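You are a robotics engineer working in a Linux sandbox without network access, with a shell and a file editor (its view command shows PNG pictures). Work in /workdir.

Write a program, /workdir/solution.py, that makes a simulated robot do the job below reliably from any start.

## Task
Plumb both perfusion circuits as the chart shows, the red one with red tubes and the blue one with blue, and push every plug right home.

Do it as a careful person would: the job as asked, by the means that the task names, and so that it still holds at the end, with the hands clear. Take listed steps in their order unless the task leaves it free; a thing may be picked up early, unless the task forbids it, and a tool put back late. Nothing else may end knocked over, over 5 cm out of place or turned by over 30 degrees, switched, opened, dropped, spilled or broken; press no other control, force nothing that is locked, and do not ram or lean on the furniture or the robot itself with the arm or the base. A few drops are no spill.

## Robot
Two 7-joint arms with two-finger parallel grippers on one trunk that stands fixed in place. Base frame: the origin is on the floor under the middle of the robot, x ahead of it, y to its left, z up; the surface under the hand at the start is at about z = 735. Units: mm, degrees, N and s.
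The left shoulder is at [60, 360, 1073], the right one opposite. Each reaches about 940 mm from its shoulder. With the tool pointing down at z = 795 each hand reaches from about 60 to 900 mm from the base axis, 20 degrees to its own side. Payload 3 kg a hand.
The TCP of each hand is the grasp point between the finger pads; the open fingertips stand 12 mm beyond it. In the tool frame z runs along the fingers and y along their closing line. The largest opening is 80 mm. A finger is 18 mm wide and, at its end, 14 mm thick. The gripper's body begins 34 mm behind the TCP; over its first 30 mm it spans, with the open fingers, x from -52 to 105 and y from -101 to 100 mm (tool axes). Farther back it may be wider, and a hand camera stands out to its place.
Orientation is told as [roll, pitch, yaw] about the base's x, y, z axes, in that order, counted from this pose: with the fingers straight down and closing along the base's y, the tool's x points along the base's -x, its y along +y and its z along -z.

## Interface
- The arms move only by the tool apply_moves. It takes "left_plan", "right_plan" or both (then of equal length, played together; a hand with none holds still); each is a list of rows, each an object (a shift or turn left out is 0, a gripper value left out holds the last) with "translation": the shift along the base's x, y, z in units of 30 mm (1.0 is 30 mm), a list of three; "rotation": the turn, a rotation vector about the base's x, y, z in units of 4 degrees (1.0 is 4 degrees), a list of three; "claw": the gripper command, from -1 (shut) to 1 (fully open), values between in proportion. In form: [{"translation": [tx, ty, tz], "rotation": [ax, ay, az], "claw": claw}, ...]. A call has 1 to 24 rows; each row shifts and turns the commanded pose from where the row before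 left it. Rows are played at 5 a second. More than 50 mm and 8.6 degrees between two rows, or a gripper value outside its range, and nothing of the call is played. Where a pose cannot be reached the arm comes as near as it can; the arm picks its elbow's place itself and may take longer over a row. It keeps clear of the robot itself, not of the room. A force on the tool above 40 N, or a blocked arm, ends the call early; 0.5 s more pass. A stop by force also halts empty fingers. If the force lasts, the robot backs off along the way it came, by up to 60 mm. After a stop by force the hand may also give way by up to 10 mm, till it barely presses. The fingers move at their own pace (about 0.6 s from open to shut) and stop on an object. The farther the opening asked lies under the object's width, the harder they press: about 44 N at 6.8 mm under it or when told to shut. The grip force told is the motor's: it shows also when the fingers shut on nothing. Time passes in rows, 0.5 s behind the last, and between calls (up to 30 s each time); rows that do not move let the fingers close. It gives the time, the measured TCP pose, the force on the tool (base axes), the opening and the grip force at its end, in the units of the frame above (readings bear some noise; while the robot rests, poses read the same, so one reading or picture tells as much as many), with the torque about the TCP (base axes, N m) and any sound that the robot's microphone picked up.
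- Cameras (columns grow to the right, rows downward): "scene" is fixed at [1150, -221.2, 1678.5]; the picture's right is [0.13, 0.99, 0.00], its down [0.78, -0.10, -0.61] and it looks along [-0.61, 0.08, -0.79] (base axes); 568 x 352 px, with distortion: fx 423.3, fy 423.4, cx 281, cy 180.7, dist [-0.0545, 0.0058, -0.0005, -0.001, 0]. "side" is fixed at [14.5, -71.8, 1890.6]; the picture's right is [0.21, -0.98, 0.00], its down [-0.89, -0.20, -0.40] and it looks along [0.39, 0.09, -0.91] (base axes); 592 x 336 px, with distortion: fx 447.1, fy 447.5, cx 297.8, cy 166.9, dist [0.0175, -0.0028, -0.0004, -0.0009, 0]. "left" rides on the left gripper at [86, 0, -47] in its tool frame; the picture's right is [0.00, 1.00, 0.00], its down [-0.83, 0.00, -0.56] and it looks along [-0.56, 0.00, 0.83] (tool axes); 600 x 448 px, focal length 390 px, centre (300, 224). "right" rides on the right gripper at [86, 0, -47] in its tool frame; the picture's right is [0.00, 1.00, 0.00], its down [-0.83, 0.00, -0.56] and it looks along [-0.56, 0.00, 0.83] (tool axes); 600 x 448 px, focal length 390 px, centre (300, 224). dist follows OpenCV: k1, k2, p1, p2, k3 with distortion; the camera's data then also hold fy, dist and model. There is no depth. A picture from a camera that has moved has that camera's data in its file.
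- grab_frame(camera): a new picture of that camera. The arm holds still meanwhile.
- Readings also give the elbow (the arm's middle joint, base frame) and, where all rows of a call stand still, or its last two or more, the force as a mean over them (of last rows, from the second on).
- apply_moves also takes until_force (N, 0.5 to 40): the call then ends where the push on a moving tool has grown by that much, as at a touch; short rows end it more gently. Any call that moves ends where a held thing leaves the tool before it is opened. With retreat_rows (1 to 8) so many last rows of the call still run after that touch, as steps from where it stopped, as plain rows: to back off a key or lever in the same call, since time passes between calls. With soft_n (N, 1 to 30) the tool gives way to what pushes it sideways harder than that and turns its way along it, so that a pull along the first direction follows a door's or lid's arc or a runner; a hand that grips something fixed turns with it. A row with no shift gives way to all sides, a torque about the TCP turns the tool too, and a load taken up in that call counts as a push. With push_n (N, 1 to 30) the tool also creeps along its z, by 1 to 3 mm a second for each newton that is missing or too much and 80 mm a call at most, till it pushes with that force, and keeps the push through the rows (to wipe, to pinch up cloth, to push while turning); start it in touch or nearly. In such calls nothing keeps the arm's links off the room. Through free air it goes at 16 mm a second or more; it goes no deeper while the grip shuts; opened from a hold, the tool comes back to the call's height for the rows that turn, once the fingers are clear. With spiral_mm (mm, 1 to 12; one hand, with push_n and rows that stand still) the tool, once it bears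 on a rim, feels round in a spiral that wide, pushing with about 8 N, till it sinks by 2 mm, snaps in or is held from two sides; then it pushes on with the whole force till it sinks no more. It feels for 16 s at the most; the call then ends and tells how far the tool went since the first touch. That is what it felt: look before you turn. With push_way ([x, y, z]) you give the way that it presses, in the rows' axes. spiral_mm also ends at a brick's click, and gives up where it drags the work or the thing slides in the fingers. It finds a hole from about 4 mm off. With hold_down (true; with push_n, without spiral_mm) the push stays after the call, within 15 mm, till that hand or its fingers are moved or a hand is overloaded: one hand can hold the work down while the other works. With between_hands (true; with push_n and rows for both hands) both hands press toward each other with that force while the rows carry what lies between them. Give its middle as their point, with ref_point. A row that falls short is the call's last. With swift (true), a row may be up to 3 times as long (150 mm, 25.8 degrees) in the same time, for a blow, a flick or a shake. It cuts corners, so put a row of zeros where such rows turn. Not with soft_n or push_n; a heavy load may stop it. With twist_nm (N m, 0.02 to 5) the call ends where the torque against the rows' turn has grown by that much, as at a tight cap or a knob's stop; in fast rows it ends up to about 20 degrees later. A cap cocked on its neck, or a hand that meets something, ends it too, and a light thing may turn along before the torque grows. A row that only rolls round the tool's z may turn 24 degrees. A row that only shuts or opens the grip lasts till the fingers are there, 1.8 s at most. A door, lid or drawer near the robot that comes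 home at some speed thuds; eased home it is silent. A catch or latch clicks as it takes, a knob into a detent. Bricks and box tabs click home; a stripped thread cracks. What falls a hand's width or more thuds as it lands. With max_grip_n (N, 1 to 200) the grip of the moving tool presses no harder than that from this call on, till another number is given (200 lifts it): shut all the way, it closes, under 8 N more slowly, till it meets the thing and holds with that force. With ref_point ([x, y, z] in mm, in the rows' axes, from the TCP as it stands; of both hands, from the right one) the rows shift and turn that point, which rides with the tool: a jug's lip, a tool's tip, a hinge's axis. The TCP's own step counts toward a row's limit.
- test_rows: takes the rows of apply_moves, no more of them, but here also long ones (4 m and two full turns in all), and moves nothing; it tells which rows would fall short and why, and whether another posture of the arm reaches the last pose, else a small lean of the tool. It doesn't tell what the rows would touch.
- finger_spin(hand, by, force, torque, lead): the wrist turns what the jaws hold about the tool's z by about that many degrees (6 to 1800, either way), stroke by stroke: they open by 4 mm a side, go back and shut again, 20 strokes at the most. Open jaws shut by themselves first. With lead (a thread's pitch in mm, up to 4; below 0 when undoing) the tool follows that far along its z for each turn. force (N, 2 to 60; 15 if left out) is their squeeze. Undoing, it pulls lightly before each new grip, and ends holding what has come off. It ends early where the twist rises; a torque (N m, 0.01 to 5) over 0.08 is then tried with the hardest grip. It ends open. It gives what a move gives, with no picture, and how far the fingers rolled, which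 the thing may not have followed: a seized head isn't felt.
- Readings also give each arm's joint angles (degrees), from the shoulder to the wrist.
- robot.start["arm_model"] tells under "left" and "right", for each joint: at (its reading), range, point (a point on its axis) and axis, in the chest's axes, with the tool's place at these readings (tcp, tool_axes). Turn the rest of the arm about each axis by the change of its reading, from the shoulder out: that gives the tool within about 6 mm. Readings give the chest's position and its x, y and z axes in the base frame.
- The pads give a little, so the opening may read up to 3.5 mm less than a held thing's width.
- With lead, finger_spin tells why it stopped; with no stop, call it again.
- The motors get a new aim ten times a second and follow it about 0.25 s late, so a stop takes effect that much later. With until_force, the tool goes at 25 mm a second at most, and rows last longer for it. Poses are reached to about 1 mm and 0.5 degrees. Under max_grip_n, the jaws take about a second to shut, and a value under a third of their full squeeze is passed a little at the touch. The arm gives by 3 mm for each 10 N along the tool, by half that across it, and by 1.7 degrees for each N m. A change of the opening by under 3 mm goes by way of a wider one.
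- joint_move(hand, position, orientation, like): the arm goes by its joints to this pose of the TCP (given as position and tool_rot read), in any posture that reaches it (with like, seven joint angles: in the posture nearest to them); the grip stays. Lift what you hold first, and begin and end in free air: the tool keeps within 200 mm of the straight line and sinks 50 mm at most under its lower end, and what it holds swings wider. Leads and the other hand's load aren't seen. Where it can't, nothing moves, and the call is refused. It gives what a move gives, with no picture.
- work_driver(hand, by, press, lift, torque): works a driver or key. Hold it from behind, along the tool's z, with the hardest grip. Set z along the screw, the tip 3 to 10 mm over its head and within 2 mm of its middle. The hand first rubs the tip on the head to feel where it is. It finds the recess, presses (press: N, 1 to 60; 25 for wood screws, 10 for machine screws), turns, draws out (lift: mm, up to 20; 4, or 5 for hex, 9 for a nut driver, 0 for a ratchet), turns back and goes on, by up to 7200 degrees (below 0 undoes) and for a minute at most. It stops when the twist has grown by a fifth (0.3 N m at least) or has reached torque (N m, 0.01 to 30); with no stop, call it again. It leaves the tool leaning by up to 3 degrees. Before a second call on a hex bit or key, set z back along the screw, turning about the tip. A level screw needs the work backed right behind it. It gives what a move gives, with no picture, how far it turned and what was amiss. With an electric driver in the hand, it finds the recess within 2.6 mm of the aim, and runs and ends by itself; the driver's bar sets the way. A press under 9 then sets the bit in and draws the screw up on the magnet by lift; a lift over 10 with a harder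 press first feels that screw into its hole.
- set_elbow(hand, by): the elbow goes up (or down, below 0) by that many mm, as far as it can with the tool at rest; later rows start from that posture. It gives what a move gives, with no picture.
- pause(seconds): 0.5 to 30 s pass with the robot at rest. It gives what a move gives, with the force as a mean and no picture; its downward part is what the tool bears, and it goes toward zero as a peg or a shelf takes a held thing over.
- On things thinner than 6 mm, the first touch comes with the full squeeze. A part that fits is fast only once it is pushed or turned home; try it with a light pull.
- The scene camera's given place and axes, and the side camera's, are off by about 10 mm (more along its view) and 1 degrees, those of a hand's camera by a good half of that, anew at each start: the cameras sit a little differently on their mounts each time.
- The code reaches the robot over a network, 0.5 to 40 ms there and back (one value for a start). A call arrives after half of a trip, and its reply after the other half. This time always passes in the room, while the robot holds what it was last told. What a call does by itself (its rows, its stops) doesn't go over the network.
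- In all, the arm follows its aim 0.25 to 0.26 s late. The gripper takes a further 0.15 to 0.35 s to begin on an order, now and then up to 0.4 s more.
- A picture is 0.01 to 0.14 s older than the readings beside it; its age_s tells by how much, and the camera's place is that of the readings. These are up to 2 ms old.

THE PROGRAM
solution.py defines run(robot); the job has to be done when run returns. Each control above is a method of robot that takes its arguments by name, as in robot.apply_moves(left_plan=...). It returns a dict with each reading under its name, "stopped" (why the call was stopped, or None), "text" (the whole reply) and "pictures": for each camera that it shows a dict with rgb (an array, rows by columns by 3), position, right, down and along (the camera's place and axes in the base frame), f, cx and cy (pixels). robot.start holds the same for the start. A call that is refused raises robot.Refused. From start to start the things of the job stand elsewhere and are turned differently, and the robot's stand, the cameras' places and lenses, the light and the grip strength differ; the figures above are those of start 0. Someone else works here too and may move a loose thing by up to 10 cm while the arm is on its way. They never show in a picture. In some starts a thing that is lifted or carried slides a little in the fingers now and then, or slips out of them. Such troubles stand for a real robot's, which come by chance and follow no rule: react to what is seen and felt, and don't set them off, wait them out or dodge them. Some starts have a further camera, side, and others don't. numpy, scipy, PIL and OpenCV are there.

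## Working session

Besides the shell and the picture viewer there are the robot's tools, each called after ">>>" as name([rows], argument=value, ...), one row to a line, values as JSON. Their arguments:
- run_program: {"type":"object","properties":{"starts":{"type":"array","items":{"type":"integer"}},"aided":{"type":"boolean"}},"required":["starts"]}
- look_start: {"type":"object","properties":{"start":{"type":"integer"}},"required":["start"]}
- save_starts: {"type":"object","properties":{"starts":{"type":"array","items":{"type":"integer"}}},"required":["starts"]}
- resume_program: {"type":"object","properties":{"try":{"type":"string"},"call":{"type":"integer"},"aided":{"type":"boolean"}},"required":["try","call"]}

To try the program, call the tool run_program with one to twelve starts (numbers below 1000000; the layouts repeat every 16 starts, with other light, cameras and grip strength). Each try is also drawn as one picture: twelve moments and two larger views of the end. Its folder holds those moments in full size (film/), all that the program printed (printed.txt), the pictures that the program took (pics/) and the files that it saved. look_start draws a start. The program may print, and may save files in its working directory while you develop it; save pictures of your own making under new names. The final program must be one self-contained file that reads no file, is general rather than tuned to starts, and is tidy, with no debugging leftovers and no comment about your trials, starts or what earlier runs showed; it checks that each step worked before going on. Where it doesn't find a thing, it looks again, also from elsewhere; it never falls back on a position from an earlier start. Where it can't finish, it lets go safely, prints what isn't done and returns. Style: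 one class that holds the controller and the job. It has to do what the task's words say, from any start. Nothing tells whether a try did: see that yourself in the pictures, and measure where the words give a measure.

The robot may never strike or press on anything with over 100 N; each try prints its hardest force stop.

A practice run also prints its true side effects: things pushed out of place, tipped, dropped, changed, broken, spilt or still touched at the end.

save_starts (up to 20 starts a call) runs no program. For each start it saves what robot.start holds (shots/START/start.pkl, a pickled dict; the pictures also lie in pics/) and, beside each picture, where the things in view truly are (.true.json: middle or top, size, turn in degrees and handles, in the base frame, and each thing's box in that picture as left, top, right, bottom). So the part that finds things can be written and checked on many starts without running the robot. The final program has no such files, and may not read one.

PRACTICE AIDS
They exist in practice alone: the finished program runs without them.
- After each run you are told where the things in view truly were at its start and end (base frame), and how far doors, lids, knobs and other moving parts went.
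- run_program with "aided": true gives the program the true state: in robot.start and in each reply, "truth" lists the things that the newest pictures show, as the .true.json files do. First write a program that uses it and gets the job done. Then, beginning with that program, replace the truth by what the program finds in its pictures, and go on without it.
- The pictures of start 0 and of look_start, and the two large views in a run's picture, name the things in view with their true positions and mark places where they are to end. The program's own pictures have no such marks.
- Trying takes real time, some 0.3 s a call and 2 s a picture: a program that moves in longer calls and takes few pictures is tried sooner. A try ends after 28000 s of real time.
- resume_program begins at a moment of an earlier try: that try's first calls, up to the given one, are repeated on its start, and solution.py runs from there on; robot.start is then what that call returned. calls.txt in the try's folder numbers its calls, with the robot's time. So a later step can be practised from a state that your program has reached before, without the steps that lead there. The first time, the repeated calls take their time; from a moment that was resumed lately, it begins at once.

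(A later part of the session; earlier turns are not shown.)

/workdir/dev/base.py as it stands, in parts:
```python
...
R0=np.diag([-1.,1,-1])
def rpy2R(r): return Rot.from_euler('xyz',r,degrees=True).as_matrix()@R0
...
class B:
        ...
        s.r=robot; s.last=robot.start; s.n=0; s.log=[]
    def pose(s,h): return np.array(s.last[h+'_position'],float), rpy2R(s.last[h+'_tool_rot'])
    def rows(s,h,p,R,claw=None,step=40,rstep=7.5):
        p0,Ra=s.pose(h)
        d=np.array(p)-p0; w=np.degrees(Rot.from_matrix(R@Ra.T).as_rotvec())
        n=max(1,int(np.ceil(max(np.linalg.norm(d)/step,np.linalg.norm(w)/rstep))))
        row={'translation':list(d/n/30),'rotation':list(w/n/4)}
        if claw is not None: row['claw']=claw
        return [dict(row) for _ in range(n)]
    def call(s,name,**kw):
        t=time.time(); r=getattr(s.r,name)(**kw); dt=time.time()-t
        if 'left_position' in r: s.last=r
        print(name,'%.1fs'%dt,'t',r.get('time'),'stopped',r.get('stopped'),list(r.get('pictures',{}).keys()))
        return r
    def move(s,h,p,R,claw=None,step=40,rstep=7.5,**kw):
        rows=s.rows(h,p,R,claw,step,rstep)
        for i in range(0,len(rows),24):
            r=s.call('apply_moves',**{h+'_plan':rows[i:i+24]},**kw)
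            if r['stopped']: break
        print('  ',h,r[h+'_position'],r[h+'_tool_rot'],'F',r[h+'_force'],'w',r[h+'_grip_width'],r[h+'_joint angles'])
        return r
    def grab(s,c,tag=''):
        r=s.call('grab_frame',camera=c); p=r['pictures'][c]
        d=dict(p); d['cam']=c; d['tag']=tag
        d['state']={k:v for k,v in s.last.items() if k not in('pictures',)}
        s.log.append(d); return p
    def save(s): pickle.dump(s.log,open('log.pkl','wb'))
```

View /workdir/v/m.png

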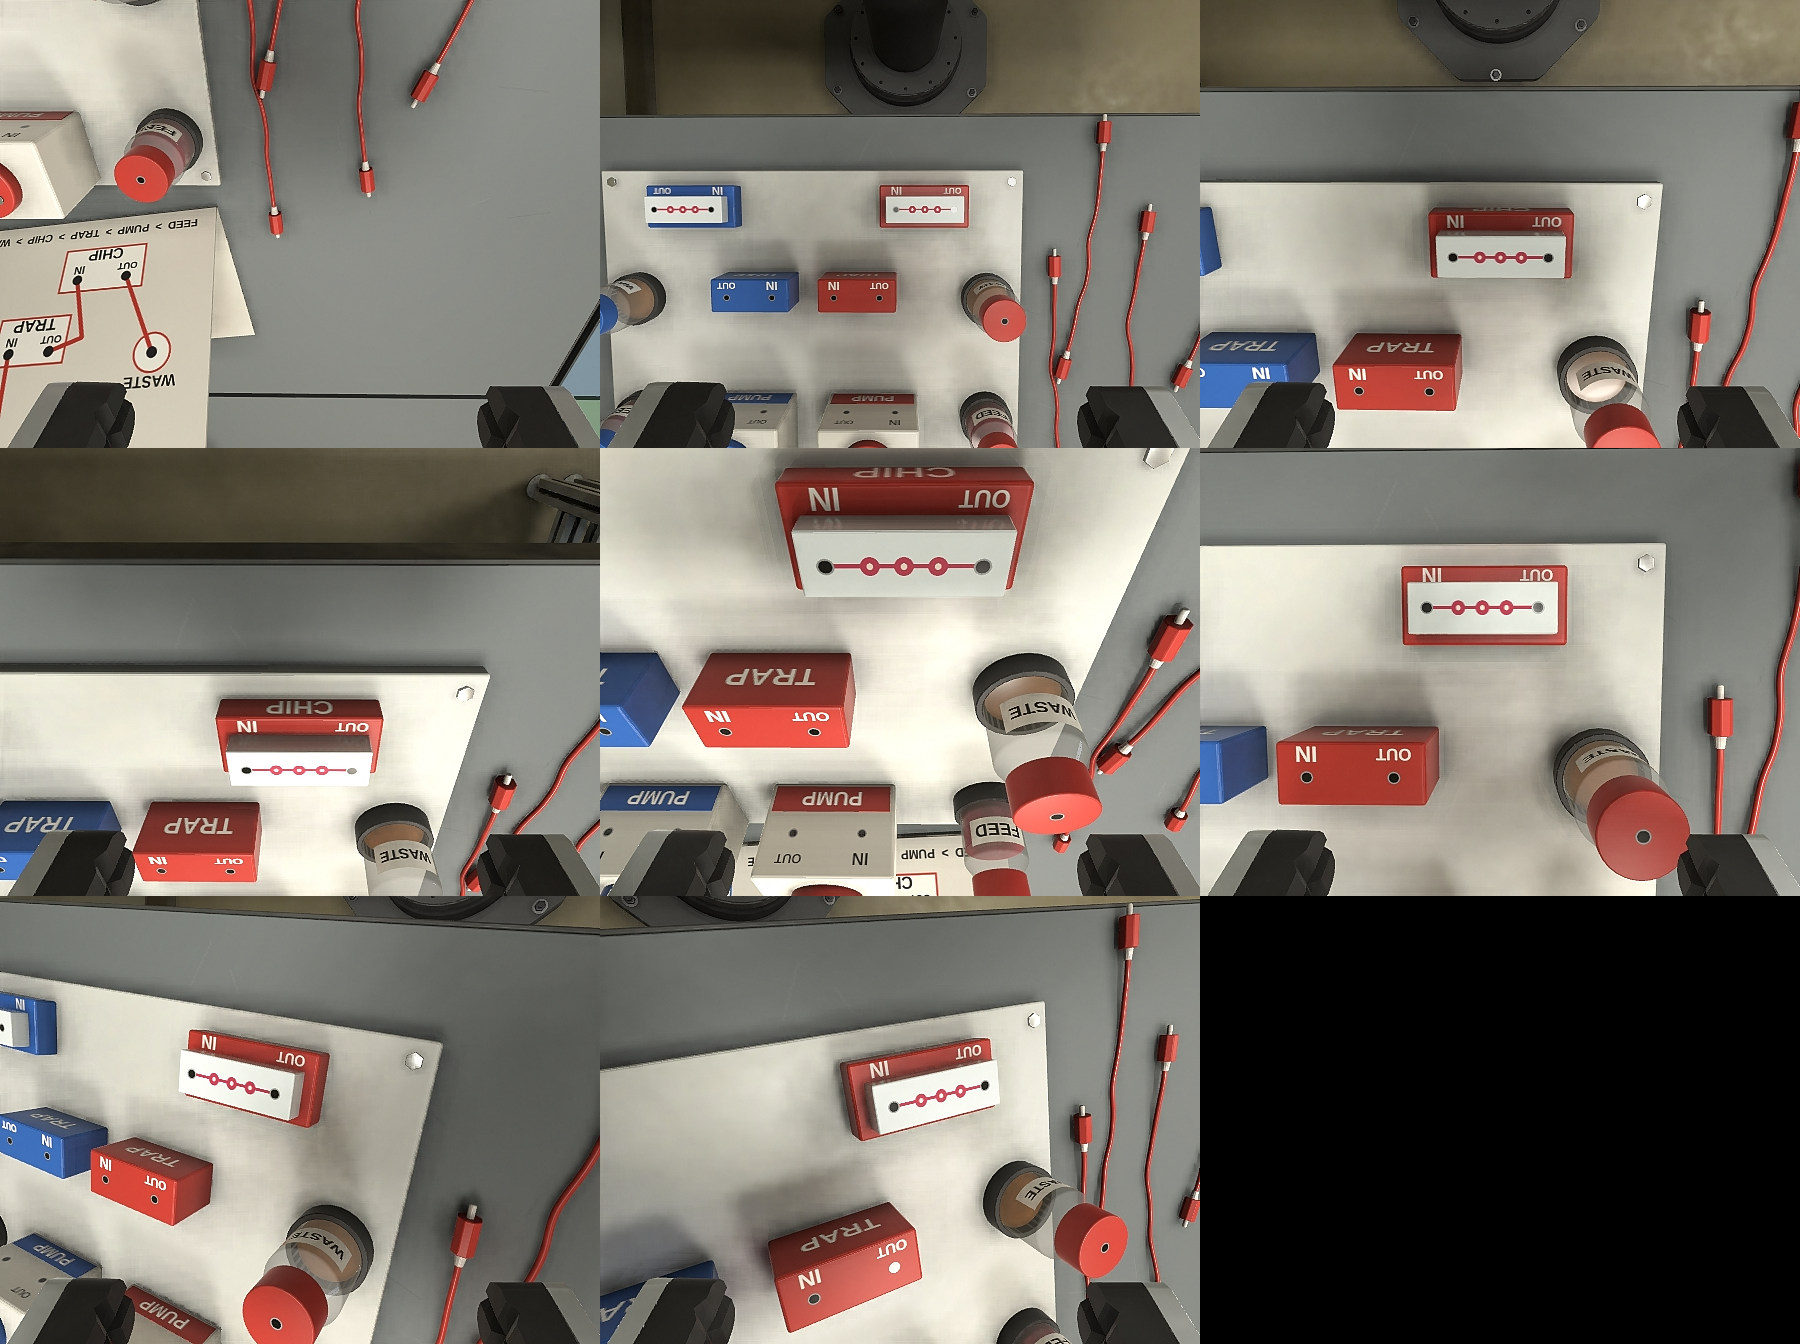

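```bash
cd /workdir; python3 -c "
from PIL import Image
a=Image.open('runs/002_start0/pics/010_left.png');b=Image.open('runs/002_start0/pics/012_left.png')
m=Image.new('RGB',(1800,1200))
m.paste(a.crop((480,140,600,340)).resize((720,1200),Image.LANCZOS),(0,0))
m.paste(b.crop((490,220,550,320)).resize((600,1000),Image.LANCZOS),(720,0))
m.paste(a.crop((200,95,260,140)).resize((480,360),Image.LANCZOS),(1320,0))
m.paste(b.crop((420,365,470,410)).resize((480,430),Image.LANCZOS),(1320,360))
m.paste(a.crop((170,360,290,430)).resize((480,280),Image.LANCZOS),(1320,800))
m.save('v/m.png')"
```

```text
(no output)
```

View /workdir/v/m.png

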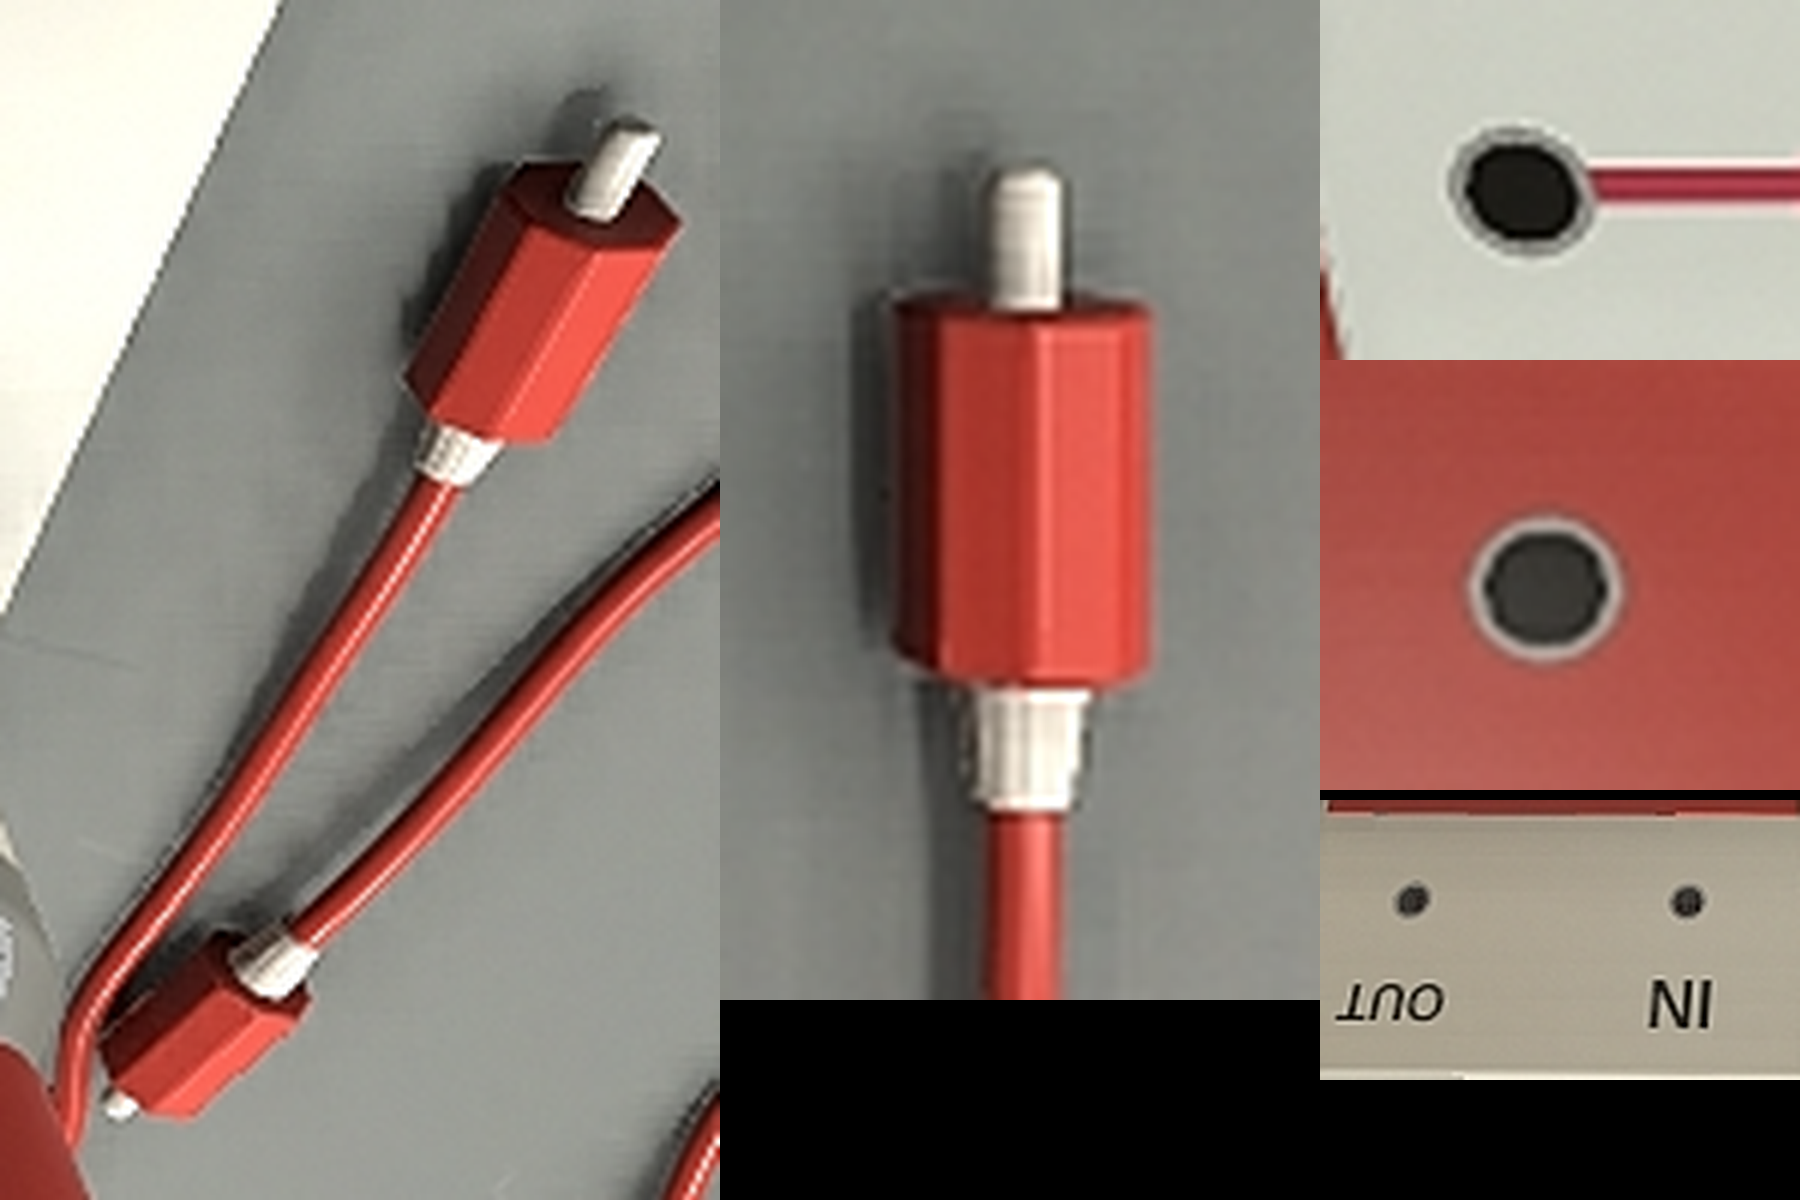

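```bash
cd /workdir; cat > dev/ba0.py <<'EOF'
import sys; sys.path.insert(0,'dev')
from base import *
from scipy.optimize import least_squares
log=pickle.load(open('runs/002_start0/log.pkl','rb'))
st=pickle.load(open('shots/0/start.pkl','rb'))
d0=dict(st['pictures']['left']); d0['state']=st
log.append(d0)
for s in range(16):
    t=pickle.load(open(f'shots/{s}/start.pkl','rb'))
    for h in ['left','right']:
        p=t['pictures'][h]; R=rpy2R(t[h+'_tool_rot']); 
        print(s,h,p['f'],p['cx'],p['cy'],np.round(R.T@(p['position']-t[h+'_position']),1),np.round(R.T@p['along'],4),p.get('dist'),end=' | ')
    print()
obs={0:dict(rCI=(298,209),bCO=(54,209),bCI=(111,209),bTO=(126,298),bTI=(172,298),rTI=(233,298),rTO=(279,298),rW=(404,321),bPO=(163,412),rPO=(246,412),rPI=(292,412)),
1:dict(rCI=(253,257),rCO=(348,257),rTI=(158,391),rTO=(229,392)),
2:dict(rCI=(246,322),rCO=(352,323),rTI=(161,423),rTO=(230,424)),
3:dict(rCI=(225,118),rCO=(383,118),rTI=(125,283),rTO=(214,284),rW=(457,369),rPO=(193,385),rPI=(261,385)),
4:dict(rCI=(226,159),rCO=(338,159),rTI=(107,329),rTO=(193,329),rW=(443,388)),
5:dict(rCI=(192,177),rCO=(275,197),rTI=(105,283),rTO=(154,303),bTO=(10,244),bTI=(47,260),rW=(276,427)),
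6:dict(rCI=(294,211),rCO=(385,189),rTI=(214,402),rW=(505,352))}
def refine(img,uv,r):
    g=img.astype(np.float32).max(2)
    u,v=uv
    for it in range(5):
        yy,xx=np.mgrid[int(v)-r-2:int(v)+r+3,int(u)-r-2:int(u)+r+3]
        ok=(xx>=0)&(yy>=0)&(xx<600)&(yy<448)
        a=g[yy.clip(0,447),xx.clip(0,599)]
        m=((xx-u)**2+(yy-v)**2<=r*r)&ok
        lo=a[m].min(); hi=np.percentile(a[m],85)
        w=np.clip((lo+0.6*(hi-lo))-a,0,0.3*(hi-lo))*m
        u,v=(w*xx).sum()/w.sum(),(w*yy).sum()/w.sum()
    return u,v
O=[]
for i,o in obs.items():
    for k,uv in o.items(): O.append((i,k,refine(log[i]['rgb'],uv,[4,6,6,9,7,5,6][i])))
names=sorted({k for _,k,_ in O if sum(1 for o in O if o[1]==k)>1})
O=[o for o in O if o[1] in names]
def cam(d,x):
    C=np.stack([d['right'],d['down'],d['along']],1)
    return d['position']+C@x[:3], C@Rot.from_rotvec(x[3:6]).as_matrix()
def res(x):
    r=[]
    for i,k,uv in O:
        p,C=cam(log[i],x); q=C.T@(x[6+3*names.index(k):][:3]-p)
        r+=list(390*q[:2]/q[2]+[300,224]-np.array(uv))
    return np.array(r)
x0=np.r_[np.zeros(6),np.tile([480,0,760.],len(names))]
s=least_squares(res,x0)
print(s.x[:3],np.degrees(s.x[3:6]),np.sqrt(np.mean(s.fun**2)))
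J=s.jac; cov=np.linalg.inv(J.T@J)*np.mean(s.fun**2); sd=np.sqrt(np.diag(cov)); print(sd[:3],np.degrees(sd[3:6]))
for j,n in enumerate(names): print(n,np.round(s.x[6+3*j:][:3],2),np.round(sd[6+3*j:][:3],2))
print(np.round(s.fun,1))
np.save('dev/he0.npy',s.x[:6])
EOF
python3 dev/ba0.py
```

```text
0 left 390.0 300.0 224.0 [ 85.6  -0.3 -47.5] [-5.621e-01 -8.000e-04  8.271e-01] None | 0 right 390.0 300.0 224.0 [ 85.5  -0.7 -47.1] [-5.623e-01 -7.000e-04  8.269e-01] None | 
1 left 390.0 300.0 224.0 [ 85.4   0.1 -47.7] [-0.5629  0.0009  0.8265] None | 1 right 390.0 300.0 224.0 [ 85.7  -1.1 -47.3] [-5.628e-01  4.000e-04  8.266e-01] None | 
2 left 390.0 300.0 224.0 [ 85.5   0.2 -47.7] [-0.562  -0.0011  0.8271] None | 2 right 390.0 300.0 224.0 [ 82.4  -0.8 -43.1] [-5.618e-01 -7.000e-04  8.272e-01] None | 
3 left 390.0 300.0 224.0 [ 86.2   0.  -47.5] [-0.5624  0.0013  0.8269] None | 3 right 390.0 300.0 224.0 [ 86.1   1.1 -47. ] [-0.5624  0.0011  0.8269] None | 
4 left 390.0 300.0 224.0 [ 85.5  -0.3 -47.4] [-0.5609  0.0011  0.8279] None | 4 right 390.0 300.0 224.0 [ 86.3  -0.7 -47. ] [-0.5608  0.001   0.8279] None | 
5 left 390.0 300.0 224.0 [ 85.5   0.5 -47.4] [-5.607e-01 -8.000e-04  8.280e-01] None | 5 right 390.0 300.0 224.0 [ 84.7  -0.2 -47. ] [-5.605e-01 -8.000e-04  8.281e-01] None | 
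6 left 390.0 300.0 224.0 [ 85.    0.2 -47.7] [-5.621e-01  2.000e-04  8.271e-01] None | 6 right 390.0 300.0 224.0 [ 85.6  -1.2 -47.1] [-5.615e-01  4.000e-04  8.275e-01] None | 
7 left 390.0 300.0 224.0 [ 86.2   0.1 -47.8] [-5.623e-01 -4.000e-04  8.270e-01] None | 7 right 390.0 300.0 224.0 [ 84.4   0.9 -45.2] [-5.622e-01 -4.000e-04  8.270e-01] None | 
8 left 390.0 300.0 224.0 [ 84.5  -0.3 -45.9] [-5.614e-01  4.000e-04  8.276e-01] None | 8 right 390.0 300.0 224.0 [ 86.1  -1.2 -47.2] [-5.615e-01  6.000e-04  8.274e-01] None | 
9 left 390.0 300.0 224.0 [ 85.6   0.  -47.6] [-5.635e-01  8.000e-04  8.261e-01] None | 9 right 390.0 300.0 224.0 [ 85.9  -0.6 -47.2] [-5.633e-01  5.000e-04  8.263e-01] None | 
10 left 390.0 300.0 224.0 [ 85.8  -0.2 -47.7] [-5.620e-01  4.000e-04  8.271e-01] None | 10 right 390.0 300.0 224.0 [ 86.6  -0.2 -47. ] [-5.618e-01  2.000e-04  8.273e-01] None | 
11 left 390.0 300.0 224.0 [ 85.7   0.5 -47.4] [-5.622e-01  5.000e-04  8.270e-01] None | 11 right 390.0 300.0 224.0 [ 84.8   0.7 -46.8] [-5.626e-01  7.000e-04  8.267e-01] None | 
12 left 390.0 300.0 224.0 [ 85.6   0.6 -47.6] [-0.5616  0.0012  0.8275] None | 12 right 390.0 300.0 224.0 [ 84.8  -0.3 -46.9] [-0.5616  0.0013  0.8275] None | 
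13 left 390.0 300.0 224.0 [ 85.9  -0.4 -47.4] [-5.608e-01 -8.000e-04  8.279e-01] None | 13 right 390.0 300.0 224.0 [ 86.8  -0.1 -47.1] [-0.5608 -0.0009  0.8279] None | 
14 left 390.0 300.0 224.0 [ 85.5   0.1 -47.6] [-5.626e-01 -1.000e-04  8.267e-01] None | 14 right 390.0 300.0 224.0 [ 85.6  -0.8 -47.2] [-5.625e-01 -2.000e-04  8.268e-01] None | 
15 left 390.0 300.0 224.0 [ 85.8   0.6 -47.6] [-5.616e-01 -2.000e-04  8.274e-01] None | 15 right 390.0 300.0 224.0 [ 84.8   0.8 -47. ] [-5.617e-01 -3.000e-04  8.273e-01] None | 
[-0.13179366 -1.84325878  9.38168275] [ 0.23237465 -0.72507311 -0.20298655] 0.15716732070819486
[0.155491   0.11942072 0.13263574] [0.02243824 0.02238744 0.03006195]
bTI [ 495.15 -130.11  785.4 ] [0.2  0.22 0.22]
bTO [ 495.24 -174.1   785.42] [0.2  0.23 0.22]
rCI [410.25 -10.31 777.19] [0.11 0.11 0.09]
rCO [410.22  45.63 777.16] [0.1  0.11 0.09]
rPI [609.52 -11.32 785.06] [0.25 0.16 0.19]
rPO [609.82 -59.24 785.04] [0.25 0.17 0.19]
rTI [495.29 -70.32 785.18] [0.12 0.13 0.1 ]
rTO [495.23 -26.3  785.22] [0.12 0.13 0.11]
rW [505.3   84.8  823.05] [0.11 0.13 0.09]
[ 0.1 -0.1 -0.1 -0.2 -0.1 -0.3 -0.1 -0.  -0.1  0.1  0.2  0.1 -0.1 -0.
 -0.1 -0.   0.2  0.   0.   0.   0.2 -0.1  0.2 -0.2 -0.2 -0.1 -0.  -0.1
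 -0.2 -0.1 -0.2  0.   0.1 -0.1  0.2 -0.1  0.   0.   0.2  0.1  0.3  0.
  0.1  0.   0.1  0.  -0.3 -0.  -0.4 -0.1 -0.3 -0.1 -0.3 -0.1 -0.5 -0.1
  0.   0.2 -0.   0.2  0.1  0.2  0.   0.2  0.   0.2  0.   0.2  0.1  0.1
  0.2  0.1  0.2  0.1  0.2  0.1  0.1  0.2]
```

```bash
cd /workdir; cat >> dev/ba0.py <<'EOF'
print('---')
for d in log:
    t=d['state']; R=rpy2R(t['left_tool_rot']); C=np.stack([d['right'],d['down'],d['along']],1)
    print(np.round(R.T@(d['position']-t['left_position']),2),np.round(Rot.from_matrix(R.T@C).as_euler('xyz',degrees=True),2),d['age_s'])
def res2(x):
    r=[]
    for i,k,uv in O:
        p,C=cam(log[i],x); q=C.T@(x[6+3*names.index(k):][:3]-p)
        n=q[:2]/q[2]
        r+=list((390+x[-1])*n*(1+x[-2]*n@n)+[300,224]-np.array(uv))
    return np.array(r)
s=least_squares(res2,np.r_[s.x,0,0])
print(s.x[:3],np.degrees(s.x[3:6]),s.x[-2:],np.sqrt(np.mean(s.fun**2)))
for j,n in enumerate(names): print(n,np.round(s.x[6+3*j:][:3],2))
# other landmarks
x=np.load('dev/he0.npy')
def ray(i,uv):
    p,C=cam(log[i],x); d=C@np.array([(uv[0]-300)/390,(uv[1]-224)/390,1]); return p,d/np.linalg.norm(d)
def tri(l):
    A=np.zeros((3,3));b=np.zeros(3)
    for i,uv in l:
        p,d=ray(i,uv); M=np.eye(3)-np.outer(d,d); A+=M;b+=M@p
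    return np.round(np.linalg.solve(A,b),1)
def onz(i,uv,z):
    p,d=ray(i,uv); return np.round(p+d*(z-p[2])/d[2],1)
def onx(i,uv,z):
    p,d=ray(i,uv); return np.round(p+d*(z-p[0])/d[0],1)
print('plate corner',tri([(0,(423,171)),(1,(463,183)),(2,(490,226)),(4,(466,95)),(5,(443,148)),(6,(445,105))]))
print('screw',tri([(0,(411,181)),(1,(444,201)),(2,(464,245)),(4,(446,114)),(5,(414,164)),(6,(434,124))]))
print('feed',onz(7,(140,180),823))
print('plate far corner',onz(7,(220,184),741))
print('chip top corners',[onz(4,u,777) for u in [(208,134),(357,135),(208,185),(357,186)]])
print('chip holder',tri([(3,(176,33)),(4,(203,120)),(1,(229,213)),(2,(216,262))]),tri([(3,(433,34)),(4,(367,120)),(1,(374,213)),(2,(383,263))]))
print('trap top corners',[onz(4,u,785) for u in [(77,291),(225,291),(77,356),(224,356)]])
print('pump top front',[onx(3,u,609.6) for u in [(152,428),(295,428),(172,338),(295,338)]])
print('pump top back',onz(7,(62,219),816),onz(7,(26,145),816))
print('cap',[onz(4,u,823) for u in [(395,388),(490,388)]])
print('table edge',onz(0,(300,115),735),onz(0,(550,115),735))
print('chart', onz(7,(216,208),740), onz(7,(255,335),737))
print('plug', [onz(4,u,741.5) for u in [(520.5,236.5),(520.5,250),(520.5,287),(520.5,301)]])
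EOF
python3 dev/ba0.py | sed -n '/---/,$p'
```

```text
---
[ 85.32   0.11 -47.36] [-3.420e+01 -1.000e-02  9.003e+01] 0.044
[ 85.78  -0.16 -47.7 ] [-3.423e+01 -1.000e-02  9.005e+01] 0.023
[ 8.524e+01  6.000e-02 -4.750e+01] [-3.421e+01 -6.000e-02  9.004e+01] 0.052
[ 85.46  -0.13 -47.54] [-3.420e+01 -5.000e-02  8.998e+01] 0.024
[ 85.66   0.1  -47.75] [-3.417e+01 -2.000e-02  9.007e+01] 0.053
[ 85.77  -0.29 -47.46] [-3.418e+01  4.000e-02  9.004e+01] 0.049
[ 8.569e+01  6.000e-02 -4.798e+01] [-3.425e+01 -6.000e-02  9.004e+01] 0.038
[ 85.6  -0.3 -47.5] [-3.420e+01 -3.000e-02  9.003e+01] 0.022
[-0.11589937 -1.81843514  9.43634224] [ 0.23819796 -0.72641822 -0.20260762] [ 0.00178203 -0.3158956 ] 0.15671929904571505
bTI [ 495.19 -130.18  785.31]
bTO [ 495.28 -174.2   785.28]
rCI [410.24 -10.3  777.22]
rCO [410.21  45.65 777.19]
rPI [609.53 -11.32 785.08]
rPO [609.83 -59.25 785.04]
rTI [495.3  -70.31 785.17]
rTO [495.25 -26.31 785.22]
rW [505.31  84.81 823.04]
plate corner [371.1 121.8 743.4]
screw [382.  109.4 746.1]
feed [635.7  84.  823. ]
plate far corner [682.6 120.4 741. ]
chip top corners [array([397.7, -19.2, 777. ]), array([398.4,  55.4, 777. ]), array([423.2, -19.7, 777. ]), array([423.7,  55.7, 777. ])]
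chip holder [387.5 -27.4 756.4] [387.8  63.3 756.2]
trap top corners [array([476.1, -84.3, 785. ]), array([475.7, -10.1, 785. ]), array([509.5, -85.7, 785. ]), array([508.9, -11. , 785. ])]
pump top front [array([609.6, -79.6, 813.4]), array([609.6,  12.4, 812.7]), array([609.6, -82.6, 749.2]), array([609.6,  11.3, 748.7])]
pump top back [673.7  11.2 816. ] [612.3   7.4 816. ]
cap [array([505.4,  65.9, 823. ]), array([505. , 103.6, 823. ])]
table edge [312.4  -6.6 735. ] [313.  255.2 735. ]
chart [710.1 113.  740. ] [901.5 138.2 737. ]
plug [array([452.8, 157.4, 741.5]), array([460.9, 157.7, 741.5]), array([483.2, 158.6, 741.5]), array([491.8, 158.9, 741.5])]
```

```bash
cd /workdir; cat dev/base.py > solution.py; cat >> solution.py <<'EOF'
def run(robot):
    b=B(robot)
    b.move('left',[480,150,930],R0,claw=-0.3)
    b.move('right',[480,-200,1020],rpy2R([80,0,34]))
    b.grab('right','side')
    b.move('left',[480,100,930],rpy2R([0,0,90])); b.grab('right','y90')
    b.move('left',[480,100,930],rpy2R([0,0,0]))
    b.move('left',[480,100,930],rpy2R([0,0,-90])); b.grab('right','y-90')
    b.move('left',[470,30,1000],rpy2R([0,0,-90])); b.grab('right','y-90')
    b.move('left',[470,70,1000],rpy2R([0,0,0])); b.grab('right','near')
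    b.move('left',[470,70,1000],rpy2R([0,0,0]),claw=-1);b.move('left',[470,70,1000],rpy2R([0,0,0]),claw=-1); b.grab('left','shut')
    b.save()
EOF
cat > dev/mont.py <<'EOF'
import sys,pickle,numpy as np,cv2
# mont.py run idx... : montage of logged pictures
log=pickle.load(open(sys.argv[1]+'/log.pkl','rb'))
idx=[int(a) for a in sys.argv[2:]] or range(len(log))
idx=list(idx)[:12]
n=len(idx); c=min(3,n); r=(n+c-1)//c
m=np.zeros((448*r,600*c,3),np.uint8)
for j,i in enumerate(idx):
    im=log[i]['rgb'].copy(); cv2.putText(im,f"{i} {log[i]['cam']} {log[i]['tag']}",(4,14),0,0.5,(255,255,0),1)
    m[(j//c)*448:(j//c)*448+im.shape[0],(j%c)*600:(j%c)*600+im.shape[1]]=im
cv2.imwrite('/workdir/v/m.png',m[...,::-1]); print(len(log))
EOF
```

```text
(no output)
```

>>> run_program(starts=[0], aided=true)

```text
start 0: the program ran to its end; ended at 22 s after 15 calls; force stops 0; side effects: none; picture: runs/003_start0/film.png
truly, at the start (base frame, mm): red tube middle [598.0, 164.0, 739.0]; red plug middle [468.0, 158.0, 741.0], turned -88.0 degrees; red plug middle [729.0, 173.0, 741.0], turned -86.0 degrees; red tube middle [458.0, 194.0, 739.0]; red plug middle [328.0, 205.0, 741.0], turned -91.0 degrees; red plug middle [586.0, 169.0, 741.0], turned -104.0 degrees; red tube middle [551.0, 248.0, 739.0]; red plug middle [420.0, 254.0, 741.0], turned -97.0 degrees; red plug middle [680.0, 260.0, 741.0], turned -79.0 degrees; red tube middle [474.0, 347.0, 739.0]; red plug middle [353.0, 398.0, 741.0], turned -113.0 degrees; red plug middle [595.0, 297.0, 741.0], turned -113.0 degrees; blue tube middle [448.0, -388.0, 739.0]; blue plug middle [318.0, -384.0, 741.0], turned -87.0 degrees; blue plug middle [578.0, -406.0, 741.0], turned -100.0 degrees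; blue tube middle [552.0, -399.0, 739.0]
truly, at the end (base frame, mm): red tube middle [598.0, 164.0, 739.0]; red plug middle [468.0, 158.0, 741.0], turned -88.0 degrees; red plug middle [729.0, 173.0, 741.0], turned -86.0 degrees; red tube middle [458.0, 194.0, 739.0]; red plug middle [328.0, 205.0, 741.0], turned -91.0 degrees; red plug middle [586.0, 169.0, 741.0], turned -104.0 degrees; red tube middle [551.0, 248.0, 739.0]; red plug middle [420.0, 254.0, 741.0], turned -97.0 degrees; red plug middle [680.0, 260.0, 741.0], turned -79.0 degrees; red tube middle [474.0, 347.0, 739.0]; red plug middle [353.0, 398.0, 741.0], turned -113.0 degrees; red plug middle [595.0, 297.0, 741.0], turned -113.0 degrees; blue tube middle [448.0, -388.0, 739.0]; blue plug middle [318.0, -384.0, 741.0], turned -87.0 degrees; blue plug middle [578.0, -406.0, 741.0], turned -100.0 degrees; blue tube middle [552.0, -399.0, 739.0]
apply_moves 1.4s t 1.4 stopped None []
   left [478.4, 151.5, 929.4] [0.0, -0.1, 0.1] F [1.0, 0.1, -0.2] w 28.1 [16.3, -0.6, 10.2, 143.0, 0.1, 37.5, 26.5]
apply_moves 2.8s t 4.3 stopped None []
   right [480.5, -200.1, 1021.4] [79.9, -0.3, 33.7] F [-0.3, 0.0, 0.4] w 80.2 [-2.3, 15.6, -1.0, 121.6, 55.1, 105.9, -56.1]
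grab_frame 1.9s t None stopped None ['right']
apply_moves 4.3s t 9.3 stopped None []
   left [481.2, 99.0, 930.2] [0.0, -0.3, 90.2] F [0.7, 0.7, 0.5] w 28.1 [-64.8, -35.0, 95.7, 134.2, 45.9, 52.3, 90.0]
grab_frame 1.6s t None stopped None ['right']
apply_moves 2.7s t 12.5 stopped None []
   left [479.4, 99.2, 929.5] [0.2, 0.5, -0.4] F [-0.2, -0.2, -0.2] w 28.1 [-71.4, -15.7, 103.8, 136.5, 23.0, 42.6, 14.9]
apply_moves 2.5s t 15.4 stopped None []
   left [480.6, 100.6, 929.5] [-0.3, -0.1, -89.9] F [0.1, -0.1, -0.3] w 28.1 [-86.2, -7.4, 118.2, 137.4, 10.5, 39.8, -65.8]
grab_frame 1.5s t None stopped None ['right']
apply_moves 1.1s t 16.6 stopped None []
   left [470.0, 30.1, 1001.1] [-0.1, 0.0, -90.0] F [-0.6, -1.0, -0.5] w 28.1 [-78.1, -2.7, 116.6, 128.0, 3.2, 51.0, -53.5]
grab_frame 1.4s t None stopped None ['right']
apply_moves 2.7s t 19.8 stopped None []
   left [470.2, 70.0, 999.0] [0.2, -0.4, 0.2] F [-0.2, -0.2, 0.2] w 28.1 [-82.9, 5.4, 118.7, 133.0, -6.7, 49.6, 40.4]
grab_frame 1.3s t None stopped None ['right']
apply_moves 1.1s t 21.0 stopped None []
   left [470.7, 70.3, 1000.2] [0.2, 0.1, -0.4] F [-0.2, -0.4, 0.7] w 0.3 [-82.7, 5.2, 118.4, 132.6, -6.1, 50.2, 39.4]
apply_moves 1.2s t 21.8 stopped None []
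   left [469.5, 70.4, 1000.1] [-0.3, 0.2, 0.2] F [-0.3, 0.1, -0.1] w 0.3 [-82.8, 5.8, 118.5, 133.0, -6.1, 49.9, 39.9]
grab_frame 1.1s t None stopped None ['left']
```

```bash
cd /workdir; python3 dev/mont.py $(ls -d runs/* | tail -1)
```

```text
6
```

View /workdir/v/m.png

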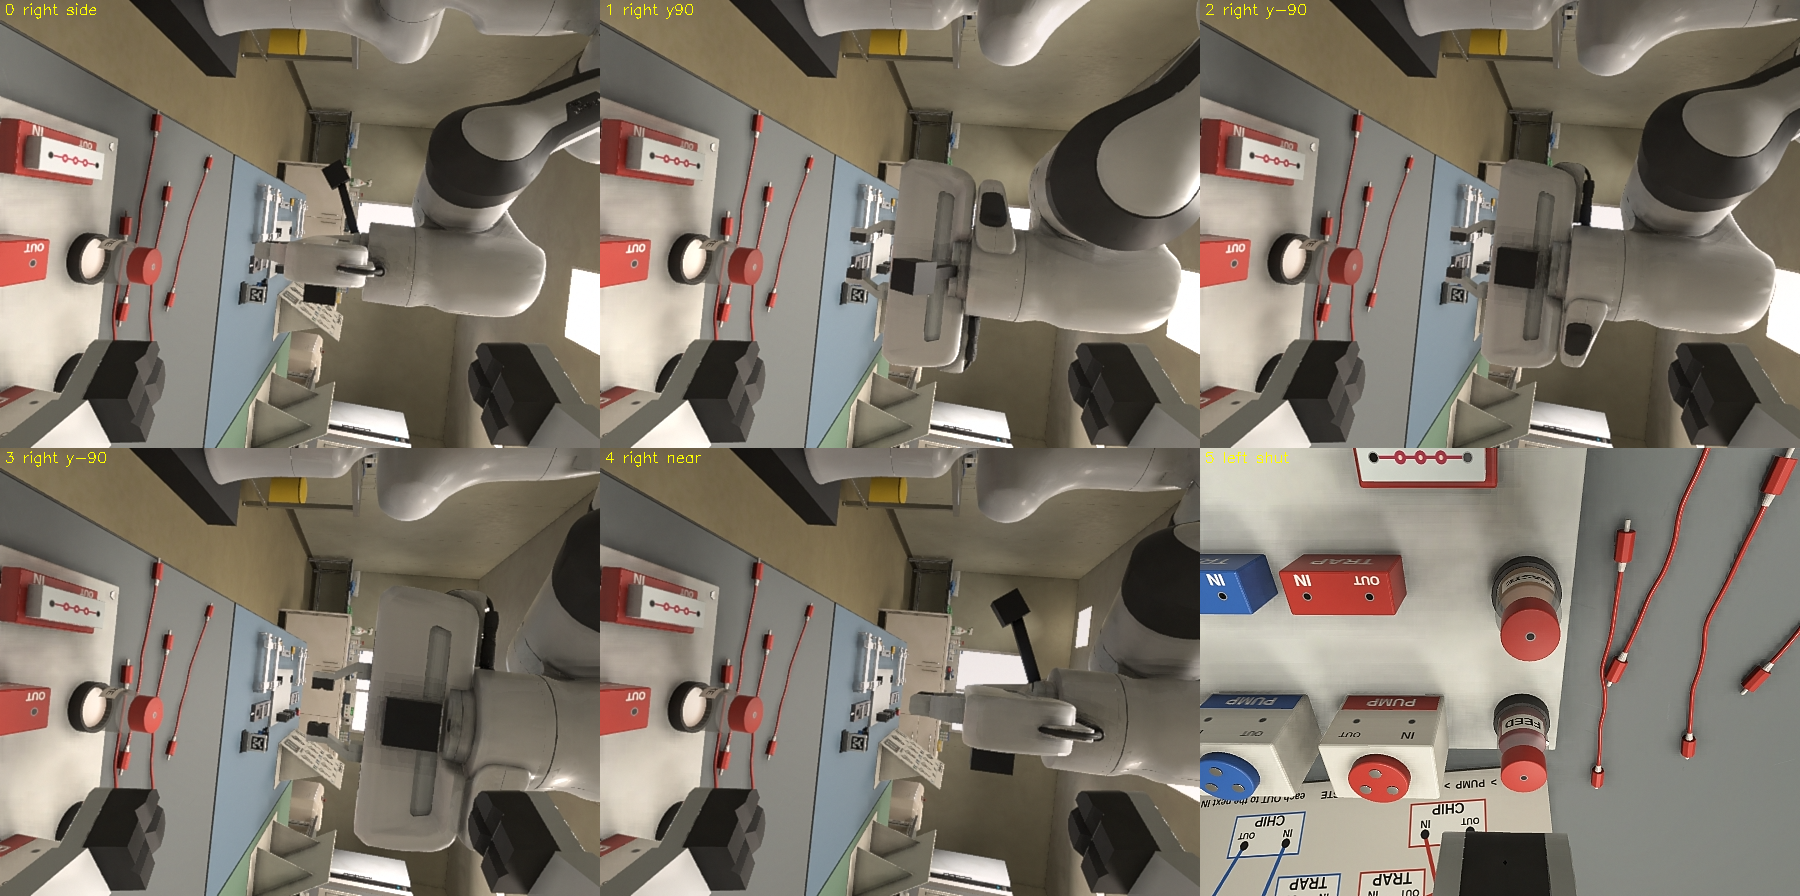

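```bash
cd /workdir; cat > dev/g.py <<'EOF'
import sys; sys.path.insert(0,'dev')
from base import *
log=pickle.load(open('runs/003_start0/log.pkl','rb'))
out=[]
for i,plane,off in [(4,'xz',0),(3,'yz',-31),(1,'yz',31)]:
    d=log[i]; t=d['state']; R=rpy2R(t['left_tool_rot']); p=np.array(t['left_position'])
    C=np.stack([d['right'],d['down'],d['along']],1)
    S=3
    a,z=np.meshgrid(np.arange(-120,130,1/S),np.arange(-290,30,1/S))
    P=np.stack([a,0*a+off,z],-1) if plane=='xz' else np.stack([0*a+off,a,z],-1)
    q=((P@R.T+p)-d['position'])@C
    im=cv2.remap(d['rgb'],(390*q[...,0]/q[...,2]+300).astype('f'),(390*q[...,1]/q[...,2]+224).astype('f'),cv2.INTER_CUBIC)
    im=(255*(im/255.)**0.6).astype('uint8')
    for v in range(-120,130,20):
        cv2.line(im,((v+120)*S,0),((v+120)*S,2000),(0,255,0) if v else (255,0,0),1); cv2.putText(im,str(v),((v+120)*S+2,12),0,0.4,(255,255,0))
    for v in range(-280,30,20):
        cv2.line(im,(0,(v+290)*S),(2000,(v+290)*S),(0,255,0) if v else (255,0,0),1); cv2.putText(im,str(v),(2,(v+290)*S-2),0,0.4,(255,255,0))
    out.append(im)
cv2.imwrite('v/m.png',np.hstack(out)[...,::-1])
EOF
python3 dev/g.py
```

```text
(no output)
```

View /workdir/v/m.png

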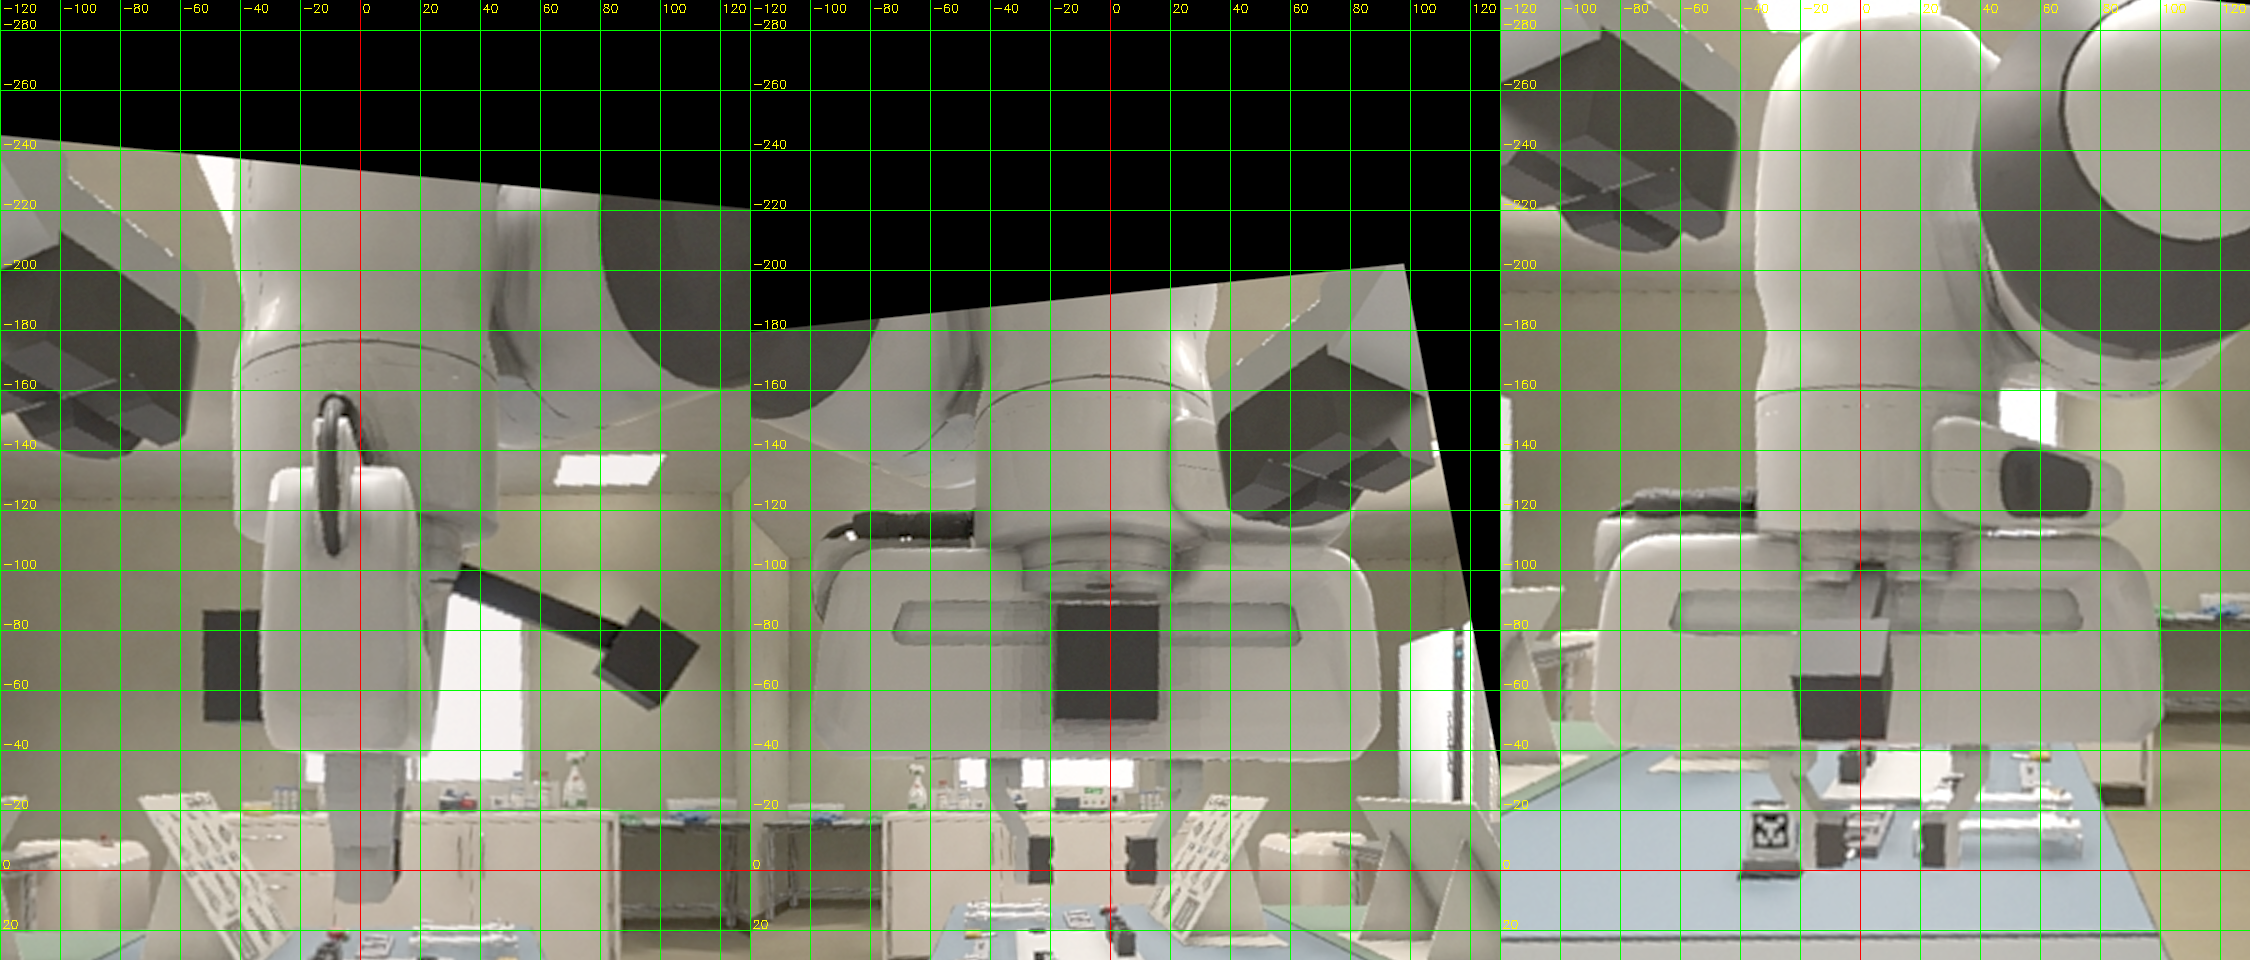

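```bash
cd /workdir; python3 - <<'EOF'
s=open('dev/base.py').read()
s=s.replace("rows=s.rows(h,p,R,claw,step,rstep)\n","rows=s.rows(h,p,R,claw,step,rstep)+[{}]*kw.pop('settle',2)\n")
s+='''
    def truth(s,name='red plug'):
        return [t for t in s.tr if t['name']==name]
def unit(v): v=np.array(v,float); return v/np.linalg.norm(v)
def toolR(d,n,alpha):
    """d plug direction, n unit normal on the camera's side (world); alpha angle of d from tool z toward tool x"""
    a=np.radians(alpha); d=unit(d); n=unit(n)
    z=np.cos(a)*d-np.sin(a)*n; x=np.sin(a)*d+np.cos(a)*n
    return np.stack([x,np.cross(z,x),z],1)
UP=np.array([0,0,1.])
'''
s=s.replace("d=dict(p); d['cam']=c; d['tag']=tag","d=dict(p); d['cam']=c; d['tag']=tag; s.tr=d['truth']=r.get('truth')")
open('dev/base.py','w').write(s)
EOF
cat dev/base.py > solution.py; cat >> solution.py <<'EOF'
def run(robot):
    b=B(robot)
    b.move('right',[450,-250,1000],rpy2R([70,0,34]))
    a=np.radians(173); d=np.array([np.cos(a),np.sin(a),0]); c=np.array([420,254,741.3])
    R=toolR(d,UP,45)
    front=c+7*d
    tcp=front-16*d+9.5*UP
    b.move('left',tcp+80*UP,R,claw=-0.2); b.grab('left','above')
    b.move('left',tcp+10*UP,R); b.grab('left','near')
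    b.move('left',tcp,R,until_force=5); b.grab('left','at')
    r=b.call('apply_moves',left_plan=[{'claw':-1}]); print(r['text'])
    b.grab('left','shut')
    for h in (60,150,300):
        b.move('left',tcp+h*UP+[h*0.3,0,0],R); b.grab('right',f'up{h}'); print(b.tr[6:9])
    b.grab('left','up')
    R2=toolR(-UP,[-1,0,0],45)
    b.move('left',[480,150,1020],R2); b.grab('right','vert');b.grab('left','vert');b.grab('scene');print(b.tr[6:9])
    port=np.array([410.2,45.6,777.2])
    t2=port+16*UP+[-9.5,0,0]
    b.move('left',t2+[20,60,150],R2)
    b.move('left',t2+60*UP,R2); b.grab('right','over');b.grab('left','over');print(b.tr[6:9])
    b.move('left',t2+12*UP,R2); b.grab('left','over');print(b.tr[6:9])
    b.save()
EOF
```

```text
(no output)
```

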